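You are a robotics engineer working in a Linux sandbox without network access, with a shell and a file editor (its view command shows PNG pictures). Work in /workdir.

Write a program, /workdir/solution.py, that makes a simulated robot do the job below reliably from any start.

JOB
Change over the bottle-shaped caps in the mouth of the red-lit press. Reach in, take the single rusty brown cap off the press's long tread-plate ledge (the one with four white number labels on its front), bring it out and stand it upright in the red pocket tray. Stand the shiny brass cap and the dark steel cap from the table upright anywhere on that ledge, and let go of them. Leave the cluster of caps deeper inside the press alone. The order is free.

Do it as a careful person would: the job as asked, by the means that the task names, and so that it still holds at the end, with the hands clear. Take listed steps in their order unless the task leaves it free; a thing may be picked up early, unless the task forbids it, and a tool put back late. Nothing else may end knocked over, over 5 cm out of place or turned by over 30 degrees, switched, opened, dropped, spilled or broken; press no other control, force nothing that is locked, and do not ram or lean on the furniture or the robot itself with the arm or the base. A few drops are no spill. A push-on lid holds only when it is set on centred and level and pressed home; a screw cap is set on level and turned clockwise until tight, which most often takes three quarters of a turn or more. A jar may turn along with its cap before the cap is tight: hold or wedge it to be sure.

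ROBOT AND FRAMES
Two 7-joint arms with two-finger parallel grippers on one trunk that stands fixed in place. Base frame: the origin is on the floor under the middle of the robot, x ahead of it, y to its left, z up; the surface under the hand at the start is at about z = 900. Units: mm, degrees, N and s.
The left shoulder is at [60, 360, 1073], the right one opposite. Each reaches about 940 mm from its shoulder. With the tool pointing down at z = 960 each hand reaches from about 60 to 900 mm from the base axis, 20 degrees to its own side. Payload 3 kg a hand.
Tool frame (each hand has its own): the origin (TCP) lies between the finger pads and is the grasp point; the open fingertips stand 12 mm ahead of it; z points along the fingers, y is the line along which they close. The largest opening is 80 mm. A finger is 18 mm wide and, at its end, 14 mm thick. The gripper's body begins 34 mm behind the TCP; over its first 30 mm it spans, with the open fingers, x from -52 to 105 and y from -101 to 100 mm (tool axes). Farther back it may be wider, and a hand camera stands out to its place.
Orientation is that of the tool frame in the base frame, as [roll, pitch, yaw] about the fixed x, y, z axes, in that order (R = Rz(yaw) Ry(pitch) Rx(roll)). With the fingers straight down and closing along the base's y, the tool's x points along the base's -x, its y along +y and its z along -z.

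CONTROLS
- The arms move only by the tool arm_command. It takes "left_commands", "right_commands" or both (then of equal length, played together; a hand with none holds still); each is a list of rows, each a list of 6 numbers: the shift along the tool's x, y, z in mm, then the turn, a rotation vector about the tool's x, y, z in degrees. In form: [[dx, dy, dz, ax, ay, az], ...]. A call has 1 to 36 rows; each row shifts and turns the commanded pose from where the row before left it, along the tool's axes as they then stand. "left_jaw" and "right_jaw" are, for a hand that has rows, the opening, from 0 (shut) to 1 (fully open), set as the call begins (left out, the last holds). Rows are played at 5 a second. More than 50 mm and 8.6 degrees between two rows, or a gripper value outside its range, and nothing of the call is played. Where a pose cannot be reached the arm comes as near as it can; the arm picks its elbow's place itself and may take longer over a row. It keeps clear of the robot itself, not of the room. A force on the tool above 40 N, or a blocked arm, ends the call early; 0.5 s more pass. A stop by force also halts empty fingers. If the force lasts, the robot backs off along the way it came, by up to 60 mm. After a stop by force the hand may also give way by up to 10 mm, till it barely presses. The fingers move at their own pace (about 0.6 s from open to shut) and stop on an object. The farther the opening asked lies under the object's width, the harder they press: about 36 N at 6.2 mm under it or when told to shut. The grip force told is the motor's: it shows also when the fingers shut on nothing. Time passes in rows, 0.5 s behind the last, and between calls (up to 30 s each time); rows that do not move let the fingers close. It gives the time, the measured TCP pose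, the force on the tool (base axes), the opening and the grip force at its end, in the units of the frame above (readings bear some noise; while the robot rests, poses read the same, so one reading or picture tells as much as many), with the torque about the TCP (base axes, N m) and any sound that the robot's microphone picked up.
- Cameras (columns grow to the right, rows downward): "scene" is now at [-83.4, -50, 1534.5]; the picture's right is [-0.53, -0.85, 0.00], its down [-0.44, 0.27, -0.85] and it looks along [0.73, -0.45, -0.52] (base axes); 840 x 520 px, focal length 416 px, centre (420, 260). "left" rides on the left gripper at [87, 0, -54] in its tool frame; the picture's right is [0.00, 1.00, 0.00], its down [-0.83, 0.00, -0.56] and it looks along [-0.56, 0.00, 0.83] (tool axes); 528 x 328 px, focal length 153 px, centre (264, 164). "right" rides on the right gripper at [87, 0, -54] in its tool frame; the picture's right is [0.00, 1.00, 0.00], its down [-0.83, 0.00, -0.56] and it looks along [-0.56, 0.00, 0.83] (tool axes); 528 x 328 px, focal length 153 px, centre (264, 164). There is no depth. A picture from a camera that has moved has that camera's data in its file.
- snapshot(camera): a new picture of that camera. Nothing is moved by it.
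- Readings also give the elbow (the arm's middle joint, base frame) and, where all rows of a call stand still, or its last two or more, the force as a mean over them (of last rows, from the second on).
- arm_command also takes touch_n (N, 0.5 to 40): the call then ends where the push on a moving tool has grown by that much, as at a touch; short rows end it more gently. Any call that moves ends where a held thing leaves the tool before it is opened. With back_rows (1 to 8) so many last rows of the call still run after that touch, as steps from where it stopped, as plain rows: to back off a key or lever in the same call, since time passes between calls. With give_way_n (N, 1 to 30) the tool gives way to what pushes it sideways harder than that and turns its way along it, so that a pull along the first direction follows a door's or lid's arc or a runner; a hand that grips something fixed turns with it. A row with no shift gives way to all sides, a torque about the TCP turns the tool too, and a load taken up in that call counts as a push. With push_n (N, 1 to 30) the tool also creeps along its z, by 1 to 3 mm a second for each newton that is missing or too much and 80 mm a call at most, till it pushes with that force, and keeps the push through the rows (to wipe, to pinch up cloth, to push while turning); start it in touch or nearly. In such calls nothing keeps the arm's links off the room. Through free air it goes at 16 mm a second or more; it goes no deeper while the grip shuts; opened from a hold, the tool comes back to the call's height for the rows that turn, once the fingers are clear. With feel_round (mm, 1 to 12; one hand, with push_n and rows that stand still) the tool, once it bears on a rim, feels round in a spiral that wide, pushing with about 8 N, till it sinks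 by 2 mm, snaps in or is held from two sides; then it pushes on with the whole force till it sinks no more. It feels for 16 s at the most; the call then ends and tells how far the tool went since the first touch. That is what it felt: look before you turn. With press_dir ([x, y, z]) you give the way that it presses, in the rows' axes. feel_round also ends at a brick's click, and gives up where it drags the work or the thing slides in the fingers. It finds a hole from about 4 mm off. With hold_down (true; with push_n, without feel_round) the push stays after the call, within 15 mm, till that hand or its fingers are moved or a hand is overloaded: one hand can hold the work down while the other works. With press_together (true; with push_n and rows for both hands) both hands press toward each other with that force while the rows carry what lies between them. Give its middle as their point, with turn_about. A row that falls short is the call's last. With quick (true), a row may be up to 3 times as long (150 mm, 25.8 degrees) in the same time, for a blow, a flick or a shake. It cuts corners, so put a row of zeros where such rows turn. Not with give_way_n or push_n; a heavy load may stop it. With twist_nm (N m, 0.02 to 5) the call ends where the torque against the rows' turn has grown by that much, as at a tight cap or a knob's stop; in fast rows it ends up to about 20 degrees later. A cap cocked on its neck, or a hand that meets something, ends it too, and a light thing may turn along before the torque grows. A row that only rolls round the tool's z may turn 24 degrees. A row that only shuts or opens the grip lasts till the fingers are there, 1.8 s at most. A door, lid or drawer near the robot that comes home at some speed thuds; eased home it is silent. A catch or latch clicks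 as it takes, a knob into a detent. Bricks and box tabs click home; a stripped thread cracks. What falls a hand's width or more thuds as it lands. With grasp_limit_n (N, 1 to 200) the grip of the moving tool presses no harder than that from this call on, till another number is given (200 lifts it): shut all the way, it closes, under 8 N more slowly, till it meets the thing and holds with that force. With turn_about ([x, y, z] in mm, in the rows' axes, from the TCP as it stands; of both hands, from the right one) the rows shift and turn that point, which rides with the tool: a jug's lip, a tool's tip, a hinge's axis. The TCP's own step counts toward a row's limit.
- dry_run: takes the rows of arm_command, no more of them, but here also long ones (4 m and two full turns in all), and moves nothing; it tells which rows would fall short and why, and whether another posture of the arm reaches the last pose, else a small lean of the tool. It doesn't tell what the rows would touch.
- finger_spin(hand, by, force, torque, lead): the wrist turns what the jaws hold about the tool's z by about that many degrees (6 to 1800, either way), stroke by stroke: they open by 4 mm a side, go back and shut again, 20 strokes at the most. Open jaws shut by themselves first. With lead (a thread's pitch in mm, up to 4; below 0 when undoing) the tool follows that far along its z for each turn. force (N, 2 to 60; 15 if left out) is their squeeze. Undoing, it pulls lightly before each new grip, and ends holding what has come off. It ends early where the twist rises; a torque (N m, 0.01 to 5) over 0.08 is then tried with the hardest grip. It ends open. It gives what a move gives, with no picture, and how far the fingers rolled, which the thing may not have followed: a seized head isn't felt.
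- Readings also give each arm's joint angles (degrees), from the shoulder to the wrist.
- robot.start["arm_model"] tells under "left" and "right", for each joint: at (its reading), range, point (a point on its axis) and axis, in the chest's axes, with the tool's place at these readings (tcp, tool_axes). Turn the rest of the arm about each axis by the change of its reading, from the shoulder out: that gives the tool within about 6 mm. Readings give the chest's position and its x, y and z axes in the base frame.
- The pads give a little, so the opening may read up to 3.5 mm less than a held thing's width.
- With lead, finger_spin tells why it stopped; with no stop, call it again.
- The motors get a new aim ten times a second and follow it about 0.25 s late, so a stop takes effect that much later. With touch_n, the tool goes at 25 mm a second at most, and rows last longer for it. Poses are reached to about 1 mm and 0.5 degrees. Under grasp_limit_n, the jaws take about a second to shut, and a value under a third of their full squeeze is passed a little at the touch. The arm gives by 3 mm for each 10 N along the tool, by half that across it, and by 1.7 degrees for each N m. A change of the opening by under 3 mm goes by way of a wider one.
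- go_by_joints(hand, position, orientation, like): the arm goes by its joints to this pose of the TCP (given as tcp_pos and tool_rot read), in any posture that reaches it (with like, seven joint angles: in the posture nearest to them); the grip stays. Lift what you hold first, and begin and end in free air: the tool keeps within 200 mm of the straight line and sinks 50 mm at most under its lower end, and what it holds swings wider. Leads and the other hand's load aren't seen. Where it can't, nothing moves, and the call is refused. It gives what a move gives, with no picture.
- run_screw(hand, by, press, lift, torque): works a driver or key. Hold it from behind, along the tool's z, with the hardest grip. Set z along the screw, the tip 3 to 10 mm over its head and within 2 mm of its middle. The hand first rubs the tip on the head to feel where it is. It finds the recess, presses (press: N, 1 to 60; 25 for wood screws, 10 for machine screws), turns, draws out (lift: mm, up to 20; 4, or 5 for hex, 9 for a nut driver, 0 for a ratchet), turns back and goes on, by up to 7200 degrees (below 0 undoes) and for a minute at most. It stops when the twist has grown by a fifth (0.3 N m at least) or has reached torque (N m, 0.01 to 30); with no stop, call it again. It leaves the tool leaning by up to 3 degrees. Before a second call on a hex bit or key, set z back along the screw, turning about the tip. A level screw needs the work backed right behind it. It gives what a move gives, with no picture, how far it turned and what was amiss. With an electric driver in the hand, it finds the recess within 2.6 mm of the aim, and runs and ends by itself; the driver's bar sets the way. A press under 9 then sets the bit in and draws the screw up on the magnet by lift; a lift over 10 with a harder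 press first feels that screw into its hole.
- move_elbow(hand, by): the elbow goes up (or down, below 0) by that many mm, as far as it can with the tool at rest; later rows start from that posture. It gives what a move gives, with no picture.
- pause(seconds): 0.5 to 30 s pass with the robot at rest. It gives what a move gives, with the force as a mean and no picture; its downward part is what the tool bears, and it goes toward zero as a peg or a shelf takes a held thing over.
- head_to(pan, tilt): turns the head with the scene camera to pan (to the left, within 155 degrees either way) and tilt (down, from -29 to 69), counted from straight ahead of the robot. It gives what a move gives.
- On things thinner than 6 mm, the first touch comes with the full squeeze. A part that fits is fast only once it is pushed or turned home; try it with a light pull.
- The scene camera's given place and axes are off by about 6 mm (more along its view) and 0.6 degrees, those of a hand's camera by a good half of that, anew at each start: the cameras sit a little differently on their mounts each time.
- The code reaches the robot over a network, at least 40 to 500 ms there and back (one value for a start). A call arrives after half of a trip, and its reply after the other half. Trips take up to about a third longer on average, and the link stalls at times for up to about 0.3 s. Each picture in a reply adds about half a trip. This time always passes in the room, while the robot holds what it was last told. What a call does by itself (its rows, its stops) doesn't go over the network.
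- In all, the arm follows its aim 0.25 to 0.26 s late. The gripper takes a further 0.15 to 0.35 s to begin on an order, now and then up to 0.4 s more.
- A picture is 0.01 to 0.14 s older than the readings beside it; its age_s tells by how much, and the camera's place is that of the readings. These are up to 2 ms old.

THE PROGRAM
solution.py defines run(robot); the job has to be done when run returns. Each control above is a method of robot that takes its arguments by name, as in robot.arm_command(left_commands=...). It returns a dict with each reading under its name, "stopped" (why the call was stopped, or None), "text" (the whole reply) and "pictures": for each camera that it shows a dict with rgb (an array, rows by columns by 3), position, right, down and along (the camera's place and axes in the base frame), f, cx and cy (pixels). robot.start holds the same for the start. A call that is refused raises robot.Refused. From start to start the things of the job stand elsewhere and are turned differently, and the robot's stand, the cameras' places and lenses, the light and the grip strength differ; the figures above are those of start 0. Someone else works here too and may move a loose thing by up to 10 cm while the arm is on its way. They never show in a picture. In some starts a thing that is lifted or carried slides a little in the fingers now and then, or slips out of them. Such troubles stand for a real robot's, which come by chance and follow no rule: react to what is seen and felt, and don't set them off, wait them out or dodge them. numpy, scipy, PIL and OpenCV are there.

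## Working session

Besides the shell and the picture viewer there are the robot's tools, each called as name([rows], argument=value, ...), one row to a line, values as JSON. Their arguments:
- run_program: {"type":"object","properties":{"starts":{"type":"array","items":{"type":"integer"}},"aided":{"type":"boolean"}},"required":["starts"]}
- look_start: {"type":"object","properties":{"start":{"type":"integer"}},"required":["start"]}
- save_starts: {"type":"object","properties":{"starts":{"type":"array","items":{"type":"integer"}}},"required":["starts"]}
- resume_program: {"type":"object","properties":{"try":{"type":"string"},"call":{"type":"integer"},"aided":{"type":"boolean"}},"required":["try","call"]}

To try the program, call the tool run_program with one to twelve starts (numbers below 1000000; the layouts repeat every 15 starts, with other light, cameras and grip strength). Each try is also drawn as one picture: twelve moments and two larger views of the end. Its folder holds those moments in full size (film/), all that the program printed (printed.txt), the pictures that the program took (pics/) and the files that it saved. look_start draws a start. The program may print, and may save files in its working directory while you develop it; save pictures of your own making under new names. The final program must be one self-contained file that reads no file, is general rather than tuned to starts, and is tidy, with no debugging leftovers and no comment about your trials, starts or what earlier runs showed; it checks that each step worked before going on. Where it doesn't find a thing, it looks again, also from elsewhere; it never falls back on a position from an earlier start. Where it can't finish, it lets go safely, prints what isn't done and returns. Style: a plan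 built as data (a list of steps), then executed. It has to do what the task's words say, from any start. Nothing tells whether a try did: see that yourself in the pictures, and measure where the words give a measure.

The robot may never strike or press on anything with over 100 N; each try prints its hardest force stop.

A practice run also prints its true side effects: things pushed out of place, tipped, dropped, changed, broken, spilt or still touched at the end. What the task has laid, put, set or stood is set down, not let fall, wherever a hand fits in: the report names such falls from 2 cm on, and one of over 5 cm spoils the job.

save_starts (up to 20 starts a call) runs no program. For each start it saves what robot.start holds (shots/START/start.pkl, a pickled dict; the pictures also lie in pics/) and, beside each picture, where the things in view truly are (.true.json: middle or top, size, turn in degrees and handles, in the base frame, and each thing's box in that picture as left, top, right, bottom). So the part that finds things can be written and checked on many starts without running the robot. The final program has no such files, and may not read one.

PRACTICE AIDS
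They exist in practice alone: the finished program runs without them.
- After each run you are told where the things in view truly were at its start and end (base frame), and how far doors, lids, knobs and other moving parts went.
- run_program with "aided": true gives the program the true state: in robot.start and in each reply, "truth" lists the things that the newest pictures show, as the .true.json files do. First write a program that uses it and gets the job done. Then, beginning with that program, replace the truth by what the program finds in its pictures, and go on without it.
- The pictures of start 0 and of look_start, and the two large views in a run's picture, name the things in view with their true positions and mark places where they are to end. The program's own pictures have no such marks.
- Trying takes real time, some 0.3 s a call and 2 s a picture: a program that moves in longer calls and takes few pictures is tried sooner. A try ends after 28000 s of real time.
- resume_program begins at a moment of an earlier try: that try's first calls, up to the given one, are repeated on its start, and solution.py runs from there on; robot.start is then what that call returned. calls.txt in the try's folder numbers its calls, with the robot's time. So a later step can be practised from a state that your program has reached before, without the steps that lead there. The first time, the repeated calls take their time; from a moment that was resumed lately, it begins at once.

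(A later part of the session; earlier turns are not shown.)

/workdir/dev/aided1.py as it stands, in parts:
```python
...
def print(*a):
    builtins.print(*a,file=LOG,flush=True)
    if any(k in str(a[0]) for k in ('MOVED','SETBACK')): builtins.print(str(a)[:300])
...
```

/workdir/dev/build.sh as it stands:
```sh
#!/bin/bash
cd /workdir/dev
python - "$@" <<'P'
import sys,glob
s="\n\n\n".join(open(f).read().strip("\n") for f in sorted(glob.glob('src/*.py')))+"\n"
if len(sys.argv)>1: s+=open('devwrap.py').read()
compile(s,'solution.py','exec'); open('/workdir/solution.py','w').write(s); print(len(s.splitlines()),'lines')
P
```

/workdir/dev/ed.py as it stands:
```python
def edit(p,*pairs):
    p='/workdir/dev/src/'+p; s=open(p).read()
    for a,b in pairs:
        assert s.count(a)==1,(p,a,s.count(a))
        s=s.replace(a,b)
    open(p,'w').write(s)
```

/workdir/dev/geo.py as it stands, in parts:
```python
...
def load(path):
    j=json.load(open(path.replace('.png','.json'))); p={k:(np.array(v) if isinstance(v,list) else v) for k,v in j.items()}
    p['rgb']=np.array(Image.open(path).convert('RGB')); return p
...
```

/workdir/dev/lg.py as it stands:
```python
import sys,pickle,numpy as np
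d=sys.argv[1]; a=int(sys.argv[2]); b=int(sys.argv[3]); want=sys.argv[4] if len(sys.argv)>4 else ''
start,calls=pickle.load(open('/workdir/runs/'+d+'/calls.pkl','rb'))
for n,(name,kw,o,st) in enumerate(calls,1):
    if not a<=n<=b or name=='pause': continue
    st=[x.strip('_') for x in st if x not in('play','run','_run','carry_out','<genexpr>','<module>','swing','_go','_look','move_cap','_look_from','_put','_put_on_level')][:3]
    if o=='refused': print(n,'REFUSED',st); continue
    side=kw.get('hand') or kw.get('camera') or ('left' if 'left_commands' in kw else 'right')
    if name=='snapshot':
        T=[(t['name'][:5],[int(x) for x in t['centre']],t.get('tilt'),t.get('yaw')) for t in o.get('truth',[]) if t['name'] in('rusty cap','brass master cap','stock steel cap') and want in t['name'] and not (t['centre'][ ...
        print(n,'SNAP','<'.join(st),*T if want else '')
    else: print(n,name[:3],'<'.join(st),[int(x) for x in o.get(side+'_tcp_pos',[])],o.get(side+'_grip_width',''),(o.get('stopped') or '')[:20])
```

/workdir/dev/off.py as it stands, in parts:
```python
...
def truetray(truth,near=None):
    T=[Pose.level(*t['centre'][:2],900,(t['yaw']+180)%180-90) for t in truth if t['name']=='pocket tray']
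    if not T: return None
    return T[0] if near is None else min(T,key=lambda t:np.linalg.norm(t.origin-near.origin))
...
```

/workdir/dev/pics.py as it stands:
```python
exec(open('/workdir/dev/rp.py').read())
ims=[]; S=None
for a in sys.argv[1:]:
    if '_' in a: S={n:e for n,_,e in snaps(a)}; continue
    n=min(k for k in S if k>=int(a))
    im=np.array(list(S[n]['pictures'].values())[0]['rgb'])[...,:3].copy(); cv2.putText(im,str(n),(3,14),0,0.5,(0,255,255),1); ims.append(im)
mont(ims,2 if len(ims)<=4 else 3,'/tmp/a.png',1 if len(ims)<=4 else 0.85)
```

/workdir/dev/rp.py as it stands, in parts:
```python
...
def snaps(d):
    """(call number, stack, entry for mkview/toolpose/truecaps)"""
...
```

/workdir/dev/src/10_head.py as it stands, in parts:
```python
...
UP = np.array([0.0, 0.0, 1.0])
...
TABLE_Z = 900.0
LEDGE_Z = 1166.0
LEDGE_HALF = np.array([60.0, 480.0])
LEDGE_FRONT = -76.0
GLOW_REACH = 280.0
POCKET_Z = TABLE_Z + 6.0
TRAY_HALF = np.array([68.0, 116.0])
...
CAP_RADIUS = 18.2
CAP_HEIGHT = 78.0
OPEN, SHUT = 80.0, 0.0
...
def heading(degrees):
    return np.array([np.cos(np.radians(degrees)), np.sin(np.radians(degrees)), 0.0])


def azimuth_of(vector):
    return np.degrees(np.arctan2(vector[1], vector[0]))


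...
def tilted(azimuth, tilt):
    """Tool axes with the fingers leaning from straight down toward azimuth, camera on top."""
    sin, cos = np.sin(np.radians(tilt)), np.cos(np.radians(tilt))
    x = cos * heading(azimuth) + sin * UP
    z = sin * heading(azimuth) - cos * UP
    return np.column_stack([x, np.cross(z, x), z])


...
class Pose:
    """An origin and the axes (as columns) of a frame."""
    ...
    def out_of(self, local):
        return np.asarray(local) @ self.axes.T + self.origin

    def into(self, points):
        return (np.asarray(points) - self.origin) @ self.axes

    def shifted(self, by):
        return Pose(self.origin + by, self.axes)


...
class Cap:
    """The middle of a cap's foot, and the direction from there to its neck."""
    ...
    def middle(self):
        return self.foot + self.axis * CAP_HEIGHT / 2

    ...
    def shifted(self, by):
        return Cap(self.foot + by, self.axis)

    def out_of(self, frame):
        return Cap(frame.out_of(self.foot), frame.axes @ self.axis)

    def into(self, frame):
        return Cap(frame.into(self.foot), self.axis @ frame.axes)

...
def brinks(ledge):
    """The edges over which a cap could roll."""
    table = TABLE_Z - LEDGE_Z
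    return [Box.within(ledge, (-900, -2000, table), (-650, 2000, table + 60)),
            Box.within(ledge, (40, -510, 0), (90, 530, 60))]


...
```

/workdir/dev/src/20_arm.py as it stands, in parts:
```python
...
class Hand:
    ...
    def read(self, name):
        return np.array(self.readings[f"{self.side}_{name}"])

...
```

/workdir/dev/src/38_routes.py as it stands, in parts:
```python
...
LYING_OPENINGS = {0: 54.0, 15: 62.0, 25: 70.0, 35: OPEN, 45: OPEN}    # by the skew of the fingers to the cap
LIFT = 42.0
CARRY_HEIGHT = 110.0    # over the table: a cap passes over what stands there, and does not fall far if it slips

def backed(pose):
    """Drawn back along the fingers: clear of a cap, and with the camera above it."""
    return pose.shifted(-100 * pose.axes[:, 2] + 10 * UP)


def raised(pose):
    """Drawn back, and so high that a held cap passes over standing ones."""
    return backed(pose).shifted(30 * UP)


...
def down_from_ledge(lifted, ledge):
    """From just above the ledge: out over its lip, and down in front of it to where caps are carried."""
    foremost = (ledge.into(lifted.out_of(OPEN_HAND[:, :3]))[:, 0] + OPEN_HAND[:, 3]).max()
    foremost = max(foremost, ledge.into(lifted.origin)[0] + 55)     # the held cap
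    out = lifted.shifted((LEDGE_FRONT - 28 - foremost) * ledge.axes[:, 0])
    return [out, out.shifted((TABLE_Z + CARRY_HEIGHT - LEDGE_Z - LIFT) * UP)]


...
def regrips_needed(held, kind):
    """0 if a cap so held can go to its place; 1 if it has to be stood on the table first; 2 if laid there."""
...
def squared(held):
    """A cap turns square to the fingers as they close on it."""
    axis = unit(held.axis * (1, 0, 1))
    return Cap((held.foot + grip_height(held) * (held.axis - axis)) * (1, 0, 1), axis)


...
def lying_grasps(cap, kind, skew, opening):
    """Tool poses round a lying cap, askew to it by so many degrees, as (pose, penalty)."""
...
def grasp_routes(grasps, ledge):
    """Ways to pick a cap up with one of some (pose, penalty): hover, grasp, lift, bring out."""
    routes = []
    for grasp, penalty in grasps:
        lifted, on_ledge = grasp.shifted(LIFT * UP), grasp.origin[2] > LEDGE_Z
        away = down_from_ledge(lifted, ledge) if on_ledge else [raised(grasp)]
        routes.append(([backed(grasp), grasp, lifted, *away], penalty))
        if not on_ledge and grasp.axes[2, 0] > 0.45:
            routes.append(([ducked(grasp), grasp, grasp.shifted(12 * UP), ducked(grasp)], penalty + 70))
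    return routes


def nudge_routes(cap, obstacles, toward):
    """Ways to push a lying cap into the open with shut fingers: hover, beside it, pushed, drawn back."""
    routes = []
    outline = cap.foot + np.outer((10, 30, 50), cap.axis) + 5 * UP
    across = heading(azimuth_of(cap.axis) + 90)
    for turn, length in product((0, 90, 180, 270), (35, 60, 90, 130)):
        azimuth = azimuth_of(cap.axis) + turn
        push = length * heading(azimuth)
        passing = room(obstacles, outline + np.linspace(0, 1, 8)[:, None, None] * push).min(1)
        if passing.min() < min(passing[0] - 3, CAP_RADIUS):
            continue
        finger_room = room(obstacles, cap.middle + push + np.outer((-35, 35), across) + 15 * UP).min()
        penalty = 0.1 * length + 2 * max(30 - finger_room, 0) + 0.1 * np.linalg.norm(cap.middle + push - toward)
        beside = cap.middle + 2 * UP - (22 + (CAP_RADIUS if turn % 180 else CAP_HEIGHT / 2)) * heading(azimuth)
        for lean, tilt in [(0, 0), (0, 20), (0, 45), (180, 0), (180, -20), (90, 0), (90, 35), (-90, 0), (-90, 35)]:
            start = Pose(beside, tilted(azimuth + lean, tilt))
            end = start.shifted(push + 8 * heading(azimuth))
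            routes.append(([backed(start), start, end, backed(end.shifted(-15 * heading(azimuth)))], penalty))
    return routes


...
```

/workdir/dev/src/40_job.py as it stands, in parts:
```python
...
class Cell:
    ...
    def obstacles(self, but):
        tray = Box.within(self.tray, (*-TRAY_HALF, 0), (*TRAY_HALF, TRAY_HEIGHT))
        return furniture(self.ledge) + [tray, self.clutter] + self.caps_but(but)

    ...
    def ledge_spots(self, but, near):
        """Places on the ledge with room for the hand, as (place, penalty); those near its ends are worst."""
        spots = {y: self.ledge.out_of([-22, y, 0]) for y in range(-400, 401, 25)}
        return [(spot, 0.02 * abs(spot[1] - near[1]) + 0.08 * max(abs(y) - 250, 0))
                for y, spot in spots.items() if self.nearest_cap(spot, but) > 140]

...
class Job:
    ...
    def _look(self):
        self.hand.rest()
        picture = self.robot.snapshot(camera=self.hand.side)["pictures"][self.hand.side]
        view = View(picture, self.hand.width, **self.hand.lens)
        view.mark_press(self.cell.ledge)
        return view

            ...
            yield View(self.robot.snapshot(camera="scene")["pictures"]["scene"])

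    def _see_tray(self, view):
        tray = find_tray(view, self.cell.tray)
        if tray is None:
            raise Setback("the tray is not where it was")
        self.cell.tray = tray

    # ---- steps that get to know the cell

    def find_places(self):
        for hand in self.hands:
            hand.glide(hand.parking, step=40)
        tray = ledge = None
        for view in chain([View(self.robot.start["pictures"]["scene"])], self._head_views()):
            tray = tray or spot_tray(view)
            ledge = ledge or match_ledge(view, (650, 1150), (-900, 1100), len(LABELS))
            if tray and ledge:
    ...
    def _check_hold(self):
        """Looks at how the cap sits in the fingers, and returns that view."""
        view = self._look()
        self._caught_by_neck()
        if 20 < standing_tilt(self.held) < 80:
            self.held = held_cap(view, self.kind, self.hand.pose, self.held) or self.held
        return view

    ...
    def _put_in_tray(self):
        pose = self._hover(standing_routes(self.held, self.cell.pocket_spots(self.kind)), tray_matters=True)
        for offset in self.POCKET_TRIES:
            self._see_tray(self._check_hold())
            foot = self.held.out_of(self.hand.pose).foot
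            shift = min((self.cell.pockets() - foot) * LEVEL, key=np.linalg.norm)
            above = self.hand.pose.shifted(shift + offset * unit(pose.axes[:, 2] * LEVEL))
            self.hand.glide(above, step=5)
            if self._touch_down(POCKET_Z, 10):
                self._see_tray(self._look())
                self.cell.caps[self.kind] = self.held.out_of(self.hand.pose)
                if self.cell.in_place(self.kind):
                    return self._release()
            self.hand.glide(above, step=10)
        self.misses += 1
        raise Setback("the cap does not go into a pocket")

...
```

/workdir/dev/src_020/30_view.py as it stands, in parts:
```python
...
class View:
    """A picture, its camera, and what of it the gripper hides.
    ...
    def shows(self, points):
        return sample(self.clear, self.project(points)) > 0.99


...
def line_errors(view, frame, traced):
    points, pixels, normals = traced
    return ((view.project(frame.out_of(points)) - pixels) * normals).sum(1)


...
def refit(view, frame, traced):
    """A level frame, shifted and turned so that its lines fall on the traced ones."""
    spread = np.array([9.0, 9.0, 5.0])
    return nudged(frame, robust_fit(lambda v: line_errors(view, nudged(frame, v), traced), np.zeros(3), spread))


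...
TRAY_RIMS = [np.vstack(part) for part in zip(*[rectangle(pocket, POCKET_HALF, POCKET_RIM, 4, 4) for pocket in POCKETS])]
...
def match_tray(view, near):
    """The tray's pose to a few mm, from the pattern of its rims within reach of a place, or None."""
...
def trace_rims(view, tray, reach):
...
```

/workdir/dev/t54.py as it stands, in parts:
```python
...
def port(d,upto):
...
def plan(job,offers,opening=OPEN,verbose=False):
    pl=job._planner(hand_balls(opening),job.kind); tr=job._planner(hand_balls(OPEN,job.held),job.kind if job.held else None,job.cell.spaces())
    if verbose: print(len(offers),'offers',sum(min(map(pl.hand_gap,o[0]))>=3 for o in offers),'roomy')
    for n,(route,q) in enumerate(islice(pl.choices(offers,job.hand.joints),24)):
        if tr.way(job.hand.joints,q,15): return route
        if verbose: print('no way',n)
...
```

View /tmp/a.png

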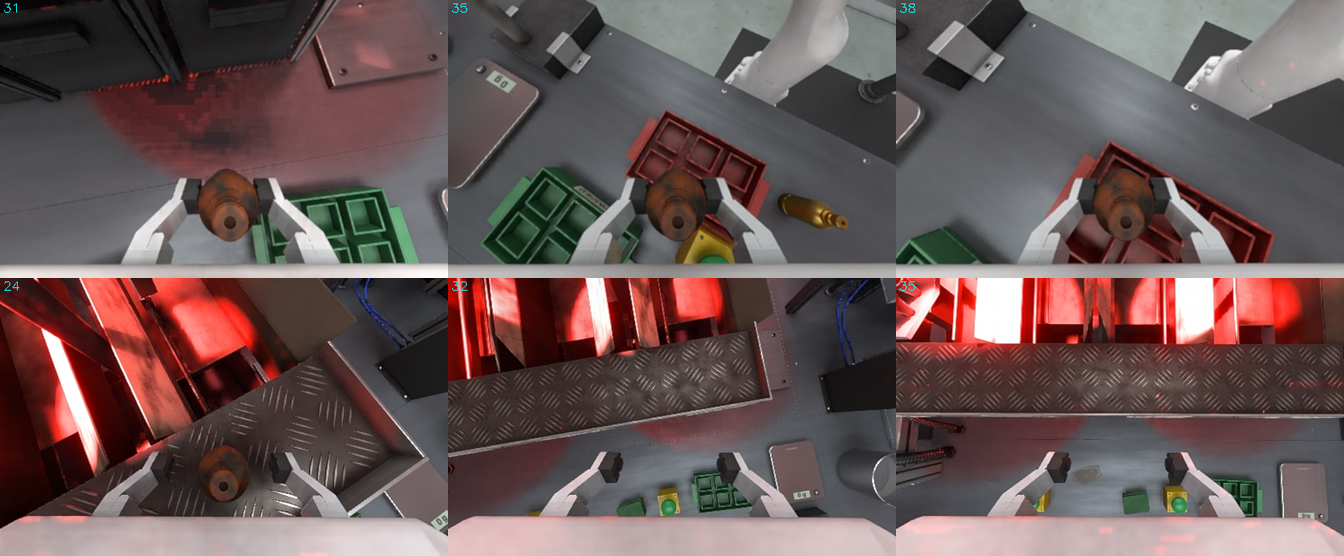

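```bash
cd /workdir/dev; python pics.py 021_start141 35 38 43 50; cat > t55.py <<'P'
exec(open('/workdir/dev/t54.py').read())
job=port('021_start147',37)
S={n:e for n,_,e in snaps('021_start147')}
for n in (35,38,44,50,56,62,66):
    e=S[n]; v=View(e['pictures']['right'],e['readings']['right_grip_width'],**job.hand.lens)
    T=truetray(e['truth'],job.cell.tray); m=match_tray(v,job.cell.tray)
    t=job.cell.tray
    for reach in (4,2.5):
        traced=trace_rims(v,t,reach); t=refit(v,t,traced)
    print(n,'true',T.origin,round(T.yaw),'match',m and (m.origin,m.yaw),'traced',t.origin,round(t.yaw,1),len(traced[0]),np.sum(np.abs(line_errors(v,t,traced))<0.7),v.shows(t.out_of(TRAY_RIMS[0])).sum())
P
python t55.py | tail -7
```

```text
35 true [ 377. -430.  900.] 0 match (array([ 377.2 , -428.66,  900.  ]), np.float64(0.0)) traced [ 377.2  -428.66  900.  ] 0.4 156 148 182
38 true [ 377. -430.  900.] 0 match (array([ 377.2 , -428.66,  900.  ]), np.float64(0.0)) traced [ 376.64 -428.58  900.  ] 0.2 66 57 99
44 true [ 377. -430.  900.] 0 match (array([ 377.2 , -428.66,  900.  ]), np.float64(0.0)) traced [ 376.63 -428.76  900.  ] 0.3 68 60 99
50 true [ 377. -430.  900.] 0 match (array([ 377.2 , -428.66,  900.  ]), np.float64(0.0)) traced [ 376.72 -428.78  900.  ] 0.1 66 54 96
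56 true [ 377. -430.  900.] 0 match (array([ 377.2 , -428.66,  900.  ]), np.float64(0.0)) traced [ 376.49 -428.86  900.  ] 0.1 65 58 100
62 true [ 377. -430.  900.] 0 match (array([ 377.2 , -428.66,  900.  ]), np.float64(0.0)) traced [ 376.76 -428.6   900.  ] 0.3 71 65 103
66 true [ 377. -430.  900.] 0 match None traced [ 376.53 -428.3   900.  ] 0.3 50 24 61
```

View /tmp/a.png

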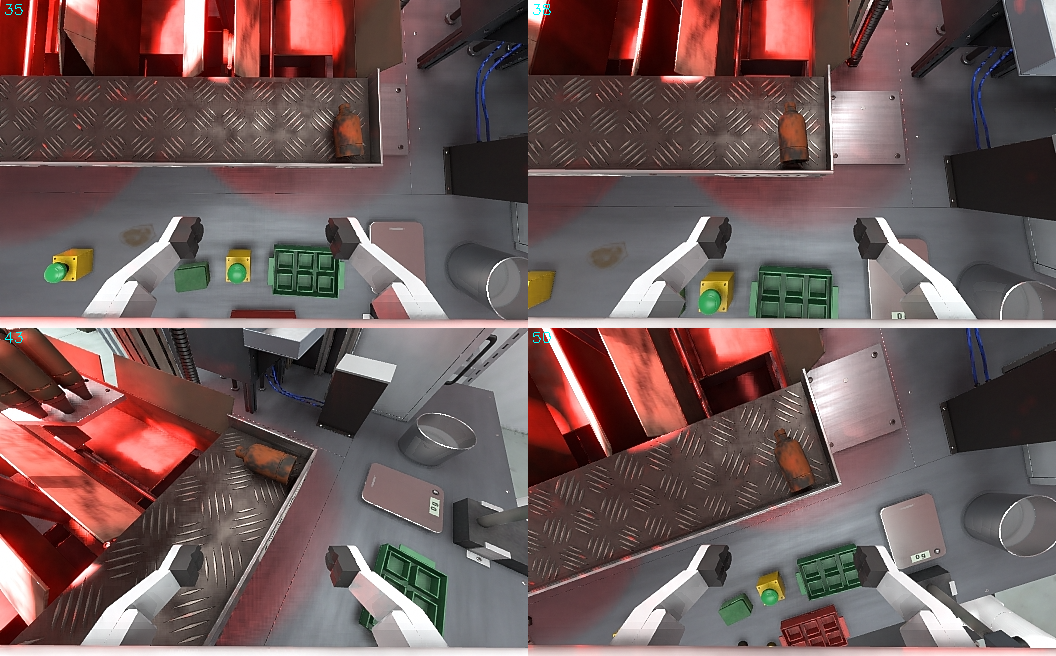

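```bash
cd /workdir/dev; cat t49.py | head -30; python - <<'P'
import pickle,numpy as np
start,calls=pickle.load(open('/workdir/runs/021_start147/calls.pkl','rb'))
last=None
for n,(name,kw,o,st) in enumerate(calls,1):
    if o=='refused': continue
    for t in o.get('truth',[]):
        if t['name']=='pocket tray' and t['centre'][0]<500:
            cur=(tuple(round(x) for x in t['centre']),t['yaw'])
            if cur!=last: print(n,name,cur,'prev seen',prevn if last else None); last=cur
            prevn=n
P
```

```text
exec(open('/workdir/dev/rp.py').read())
for d in sorted(os.listdir('/workdir/runs')):
    if d<'008' or d[:3] in ('015','016','017','018') or not os.path.exists(f'/workdir/runs/{d}/calls.pkl'): continue
    start,calls=loadcalls(d)
    if 'truth' not in start: continue
    pos={}; gripped=set(); out=[]
    for n,(name,kw,o,st) in enumerate([('s',{},start,[])]+calls):
        if o=='refused': continue
        for s in('left','right'):
            if kw.get(s+'_jaw')==0.0 and pos:
                k=min((k for k in pos if 'cap' in k),key=lambda k:np.linalg.norm(pos[k]-o[s+'_tcp_pos'])); gripped.add(k)
        for t in o.get('truth',[]):
            k=t['name']
            if k=='pocket tray': k+=' red' if t['centre'][0]<440 and t['yaw']!=-93 else ' green'
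            if k not in list(NAMES.values())+['pocket tray red','scouring sponge'] or t['centre'][0]>1000 and t['centre'][2]<1100: continue
            c=np.array(t['centre'])
            if k in pos and k not in gripped and np.linalg.norm(c-pos[k])>15: out.append((n,k,(c-pos[k]).round().tolist(),st[1:4]))
            pos[k]=c
    if out: print(d,out[:3])
1 arm_command ((377, -430, 915), -90.0) prev seen None
67 go_by_joints ((386, -414, 915), -75.0) prev seen 66
370 go_by_joints ((383, -409, 915), -64.0) prev seen 369
```

```bash
cd /workdir/dev; python lg.py 021_start147 354 376 rusty | cut -c1-160; python - <<'P'
import pickle,numpy as np
start,calls=pickle.load(open('/workdir/runs/021_start147/calls.pkl','rb'))
for n in (66,67,68,369,370,371):
    o=calls[n-1][2]; print(n,calls[n-1][0],[(t['name'][:6],t['centre'],t.get('tilt')) for t in o.get('truth',[]) if t['name'] in('pocket tray','rusty cap') and t['centre'][0]<520])
P
```

```text
354 arm set_jaw<grip<close_on_standing [345, -139, 945] 36.3 
355 arm glide<pick<check_cap [346, -138, 987] 36.3 
356 arm glide<pick<check_cap [311, -78, 1054] 36.3 
358 SNAP check_hold<pick<check_cap ('rusty', [312, -80, 1048], 0, -35.0)
359 go_ go_by_joints<hover<put_in_tray [415, -242, 1088] 36.3 
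360 go_ go_by_joints<hover<put_in_tray [422, -431, 1062] 36.2 
362 SNAP check_hold<hover<put_in_tray ('rusty', [421, -432, 1056], 0, -106.0)
363 arm glide<hover<put_in_tray [372, -481, 994] 35.9 
365 SNAP check_hold<put_in_tray<check_cap ('rusty', [370, -483, 988], 0, -104.0)
366 arm glide<put_in_tray<check_cap [373, -481, 994] 35.9 
367 arm creep<touch_down<put_in_tray [373, -481, 951] 35.9 stopped in row 23 (r
369 SNAP put_in_tray<check_cap ('rusty', [372, -483, 945], 0, -104.0)
370 go_ go_by_joints<hover<put_in_tray [423, -432, 1062] 35.9 
372 SNAP check_hold<hover<put_in_tray ('rusty', [421, -434, 1056], 0, -104.0)
373 arm glide<hover<put_in_tray [373, -479, 995] 35.2 
375 SNAP check_hold<put_in_tray<check_cap ('rusty', [371, -482, 988], 0, -100.0)
376 go_ go_by_joints<hover<put_on_table [411, -386, 1091] 35.1 
66 snapshot [('rusty ', [343.0, -494.0, 945.0], 0), ('pocket', [377.0, -430.0, 915.0], 0)]
67 go_by_joints [('rusty ', [448.0, -419.0, 1050.0], 1), ('pocket', [386.0, -414.0, 915.0], 0)]
68 go_by_joints [('pocket', [386.0, -414.0, 915.0], 0)]
369 snapshot [('rusty ', [372.0, -483.0, 945.0], 0), ('pocket', [386.0, -414.0, 915.0], 0)]
370 go_by_joints [('rusty ', [421.0, -434.0, 1056.0], 0), ('pocket', [383.0, -409.0, 915.0], 0)]
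371 pause [('rusty ', [421.0, -434.0, 1056.0], 0), ('pocket', [383.0, -409.0, 915.0], 0)]
```

```bash
cd /workdir/dev; python - <<'P'
exec(open('/workdir/dev/ed.py').read())
edit('40_job.py',("""            self._see_tray(self._check_hold())
            foot""","""            self._glimpse_tray(self._check_hold())
            foot"""),
("""                self._see_tray(self._look())
                self.cell.caps""","""                self._glimpse_tray(self._look())
                self.cell.caps"""),
("""    # ---- steps that get to know the cell
""","""    def _glimpse_tray(self, view):
        \"\"\"From close by, too little of the tray may be in sight; its last sighting then stands.\"\"\"
        with suppress(Setback):
            self._see_tray(view)

    # ---- steps that get to know the cell
"""),
("self.ledge.out_of([-22, y, 0])","self.ledge.out_of([LEDGE_LANE, y, 0])"))
edit('10_head.py',("LEDGE_FRONT = -76.0\n","LEDGE_FRONT = -76.0\nLEDGE_LANE = -30.0     # where caps are raised and lowered, well away from the ledge's open back\n"))
edit('38_routes.py',("""        away = down_from_ledge(lifted, ledge) if on_ledge else [raised(grasp)]
""","""        if on_ledge:
            lifted = lifted.shifted(min(LEDGE_LANE - ledge.into(grasp.origin)[0], 0) * ledge.axes[:, 0])
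        away = down_from_ledge(lifted, ledge) if on_ledge else [raised(grasp)]
"""),
("""        beside = cap.middle + 2 * UP - (22 + (CAP_RADIUS if turn % 180 else CAP_HEIGHT / 2)) * heading(azimuth)
        for lean, tilt in [(0, 0), (0, 20), (0, 45), (180, 0), (180, -20), (90, 0), (90, 35), (-90, 0), (-90, 35)]:
            start = Pose(beside, tilted(azimuth + lean, tilt))
            end = start.shifted(push + 8 * heading(azimuth))
            routes.append(([backed(start), start, end, backed(end.shifted(-15 * heading(azimuth)))], penalty))
""","""        beside = cap.middle - (22 + (CAP_RADIUS if turn % 180 else CAP_HEIGHT / 2)) * heading(azimuth)
        for (lean, tilt), above in product(NUDGE_LEANS, (2, 21) if turn else (2,)):    # the higher one clears a lip
            start = Pose(beside + above * UP, tilted(azimuth + lean, tilt))
            end = start.shifted(push + 8 * heading(azimuth))
            routes.append(([backed(start), start, end, backed(end.shifted(-15 * heading(azimuth)))], penalty + above))
"""),
("LIFT = 42.0\n","NUDGE_LEANS = [(0, 0), (0, 20), (0, 45), (180, 0), (180, -20), *product((90, -90), (0, 35, 50))]\nLIFT = 42.0\n"))
P
cat > t56.py <<'P'
exec(open('/workdir/dev/t54.py').read())
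job=port('021_start141',44)
def lying(dx,dy,az,level=TABLE_Z): return Cap(job.cell.ledge.out_of([dx,dy,level-LEDGE_Z+18.2])-39*heading(az),heading(az))
def verdict(cap,kind='rusty'):
    job.cell.caps[kind]=cap; job.kind=kind; r=None
    for skew,opening in LYING_OPENINGS.items():
        r=plan(job,grasp_routes(lying_grasps(cap,kind,skew,opening),job.cell.ledge),opening)
        if r: return (str(regrips_needed(squared(cap.into(r[1])),kind))+(f's{skew}' if skew else '')).ljust(9)
    r=plan(job,nudge_routes(cap,job.cell.obstacles(kind)+brinks(job.cell.ledge),job.hand.home),SHUT)
    if r is None: return '-'.ljust(9)
    p=r[2].origin-r[1].origin
    return (f'n{azimuth_of(p):.0f}/{np.linalg.norm(p):.0f}'+'h'*int(r[1].origin[2]-cap.middle[2]>9)).ljust(9)
if sys.argv[0]=='t56.py':
  print(verdict(job.cell.caps['rusty']))
  for dx,dy in [(-48,-300),(-25,-300),(0,-300),(20,-300),(40,-300),(-25,-470),(20,-455)]:
    print(dx,dy,' '.join(verdict(lying(dx,dy,az,LEDGE_Z)) if dx-abs(39*np.cos(np.radians(az)))>-72 else '.'.ljust(9) for az in range(0,360,30)),flush=True)
P
time python t56.py | tail -8
```

```text
n95/43h  
-48 -300 .         .         n-30/43h  n-90/43   n30/43h   .         .         .         n-30/43h  n-90/43   n30/43h   .        
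-25 -300 2         2         2s35      n-90/43h  2s35      0         0         2         2s25      n90/43h   2s35      2        
0 -300 2         2         2s25      n-90/43h  2s35      2         0         2         2s25      n90/43h   2s35      2        
20 -300 2         2         2s35      n-90/43h  -         2s15      1         2         -         n-90/43   2s35      2        
40 -300 2         2s15      -         n-90/43h  -         2s15      1         2s15      -         n90/43h   -         2s15     
-25 -470 n90/68h   -         n-120/68h n-90/43h  n-60/43h  n60/43h   n90/68h   -         n60/43h   n90/43h   n30/43h   n60/43h  
20 -455 n90/43h   -         -         -         -         -         n-90/43h  -         -         n90/43h   -         2        
real	6m7.578s
user	6m2.969s
sys	0m0.379s
```

```bash
cd /workdir/dev; python drops.py $(ls /workdir/runs | grep -E '^0(0[89]|1[0-49]|2[0-9])_') > /tmp/drops.txt 2>/dev/null; grep -c LOST /tmp/drops.txt; grep -c released /tmp/drops.txt; grep -c '^0' /tmp/drops.txt; awk '/^0/{r=$1} /LOST/{l=$0} /landed/{ if ($0 ~ /z 1[0-9][0-9][0-9]/) {print r; print l; print $0} }' /tmp/drops.txt | cut -c1-170; echo; grep LOST /tmp/drops.txt | sed -e 's/.*LOST//' | awk -F'[][]' '{split($2,a," "); if (a[1]+0>-90 && a[3]+0>0) print}'
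```

```text
0
6
2
```

```bash
cd /workdir/dev; cat drops.py; python drops.py $(ls /workdir/runs | grep -E '^0(0[89]|1[0-49]|2[0-9])_') 2>&1 | tail -5
```

```text
exec(open('/workdir/dev/rp.py').read())
def axes_of(t):
    if t['tilt']<3: return UP
    s=np.sin(np.radians(t['tilt'])); return s*heading(t['yaw']+90)+np.cos(np.radians(t['tilt']))*UP
for d in sys.argv[1:]:
    start,calls=loadcalls(d); T={}; print(d); cur=None; ld=trueledge(start['truth']); last=start; lost=None
    for n,(name,kw,o,st) in enumerate(calls,1):
        if o=='refused': continue
        if 'right_tcp_pos' in o: last=o
        for t in o.get('truth',[]):
            if t['name'] in NAMES.values() and not (t['centre'][0]>1000 and t['centre'][2]<1100):
                T[t['name']]=t
                if lost==t['name']: print('       landed at ledge+',(t['centre']-ld.origin).round()[:2],'z',t['centre'][2],'tilt',t['tilt'],'yaw',t['yaw']); lost=None
                if cur and cur[2]==t['name']:
                    s=cur[0]; tool=Pose(np.array(last[s+'_tcp_pos']),Rotation.from_euler('xyz',last[s+'_tool_rot'],degrees=True).as_matrix())
                    m=tool.into(t['centre'])
                    if np.linalg.norm(m-cur[3])>3.5: print(f'[slid@{n}',(m-cur[3]).round(),'tilt',t['tilt'],end='] '); cur[3]=m
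        for s in('left','right'):
            if kw.get(s+'_jaw')==0.0 and not cur:
                tool=Pose(np.array(o[s+'_tcp_pos']),Rotation.from_euler('xyz',o[s+'_tool_rot'],degrees=True).as_matrix())
                t=min(T.values(),key=lambda t:np.linalg.norm(tool.origin-t['centre']))
                cur=[s,o['clock'],t['name'],tool.into(t['centre'])]
                print(' ',n,t['name'][:5],'tilt',t['tilt'],'mid',cur[3].round(),'tooltilt',round(np.degrees(np.arccos(-tool.axes[2,2]))),'w',o[s+'_grip_width'],end=' -> ')
        if cur and cur[0]+'_grip_width' in o:
            if o[cur[0]+'_grip_width']<8: print('LOST %.1fs'%(o['clock']-cur[1]),name[:3],'at ledge+',(o[cur[0]+'_tcp_pos']-ld.origin).round()); lost=cur[2]; cur=None
            elif kw.get(cur[0]+'_jaw')==1.0: print('released %.0fs'%(o['clock']-cur[1]),'z',round(o[cur[0]+'_tcp_pos'][2])); cur=None
  File "/workdir/dev/drops.py", line 6, in <module>
    start,calls=loadcalls(d); T={}; print(d); cur=None; ld=trueledge(start['truth']); last=start; lost=None
                ~~~~~~~~~^^^
  File "<string>", line 14, in loadcalls
FileNotFoundError: [Errno 2] No such file or directory: '/workdir/runs/008_start4/calls.pkl'
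```

```bash
cd /workdir/dev; R=$(for d in $(ls /workdir/runs | grep -E '^0(0[89]|1[0-49]|2[0-9])_'); do [ -f /workdir/runs/$d/calls.pkl ] && echo $d; done); for d in $R; do python drops.py $d 2>/dev/null; done > /tmp/drops.txt; grep -c LOST /tmp/drops.txt; grep -c released /tmp/drops.txt; grep -c '^0' /tmp/drops.txt; awk '/^0/{r=$1} /LOST/{l=$0} /landed/{ if ($0 ~ /z 1[0-9][0-9][0-9]/) {print r; print l; print $0} }' /tmp/drops.txt | cut -c1-170; echo; grep LOST /tmp/drops.txt | sed -e 's/.*LOST//' | awk -F'[][]' '{split($2,a," "); if (a[1]+0>-90 && a[3]+0>0) print}'
```

```text
160
334
89
009_start7
  27 rusty tilt 0 mid [-5. -0.  4.] tooltilt 45 w 35.5 -> [slid@29 [-59.   3.  96.] tilt 0] LOST 4.2s arm at ledge+ [ -53. -308.  155.]
       landed at ledge+ [ -30. -319.] z 1205.0 tilt 0 yaw -58.0
009_start7
  52 rusty tilt 0 mid [-5.  1.  5.] tooltilt 45 w 36.5 -> [slid@54 [  6. -14. 189.] tilt 90] LOST 3.8s arm at ledge+ [-102. -306.  155.]
       landed at ledge+ [  36. -317.] z 1184.0 tilt 90 yaw -98.0
011_start7
  27 rusty tilt 0 mid [-4.  0.  4.] tooltilt 45 w 35.5 -> [slid@28 [-50.   4.   5.] tilt 44] LOST 1.6s arm at ledge+ [  17. -332.   86.]
       landed at ledge+ [ -36. -323.] z 1189.0 tilt 81 yaw -93.0
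013_start112
  28 rusty tilt 0 mid [-6. -0.  3.] tooltilt 45 w 35.2 -> [slid@30 [-41.  -2. 115.] tilt 0] LOST 3.7s arm at ledge+ [ -52. -308.  156.]
       landed at ledge+ [  -4. -323.] z 1205.0 tilt 0 yaw -61.0
013_start112
  185 stock tilt 90 mid [13.  0. 25.] tooltilt 48 w 36.9 -> [slid@212 [43. 31. 21.] tilt 90] LOST 48.4s arm at ledge+ [ -27. -198.   90.]
       landed at ledge+ [ -27. -165.] z 1184.0 tilt 90 yaw 43.0
019_start141
  27 rusty tilt 0 mid [-3.  0.  4.] tooltilt 45 w 36.0 -> [slid@29 [  4.  44. 197.] tilt 90] LOST 4.2s arm at ledge+ [ -74. -326.  158.]
       landed at ledge+ [  59. -395.] z 1184.0 tilt 90 yaw -21.0
021_start141
  28 rusty tilt 0 mid [-4. -0.  3.] tooltilt 45 w 36.1 -> [slid@30 [ 63.  90. 155.] tilt 90] LOST 4.6s arm at ledge+ [-157. -338.   87.]
       landed at ledge+ [ -21. -453.] z 1184.0 tilt 90 yaw -85.0

 4.2s arm at ledge+ [ -53. -308.  155.]
 61.4s go_ at ledge+ [ -79. -122.  170.]
 1.6s arm at ledge+ [  17. -332.   86.]
 3.7s arm at ledge+ [ -52. -308.  156.]
 48.4s arm at ledge+ [ -27. -198.   90.]
 4.2s arm at ledge+ [ -74. -326.  158.]
 16.6s arm at ledge+ [ -22. -400.   92.]
 12.7s go_ at ledge+ [ -89. -316.  162.]
 16.4s arm at ledge+ [-39. -96.  90.]
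 2.4s arm at ledge+ [  18. -333.   87.]
```

```bash
cd /workdir/dev; ./build.sh dev; rm -rf src_022; cp -r src src_022
```

```text
1835 lines
```

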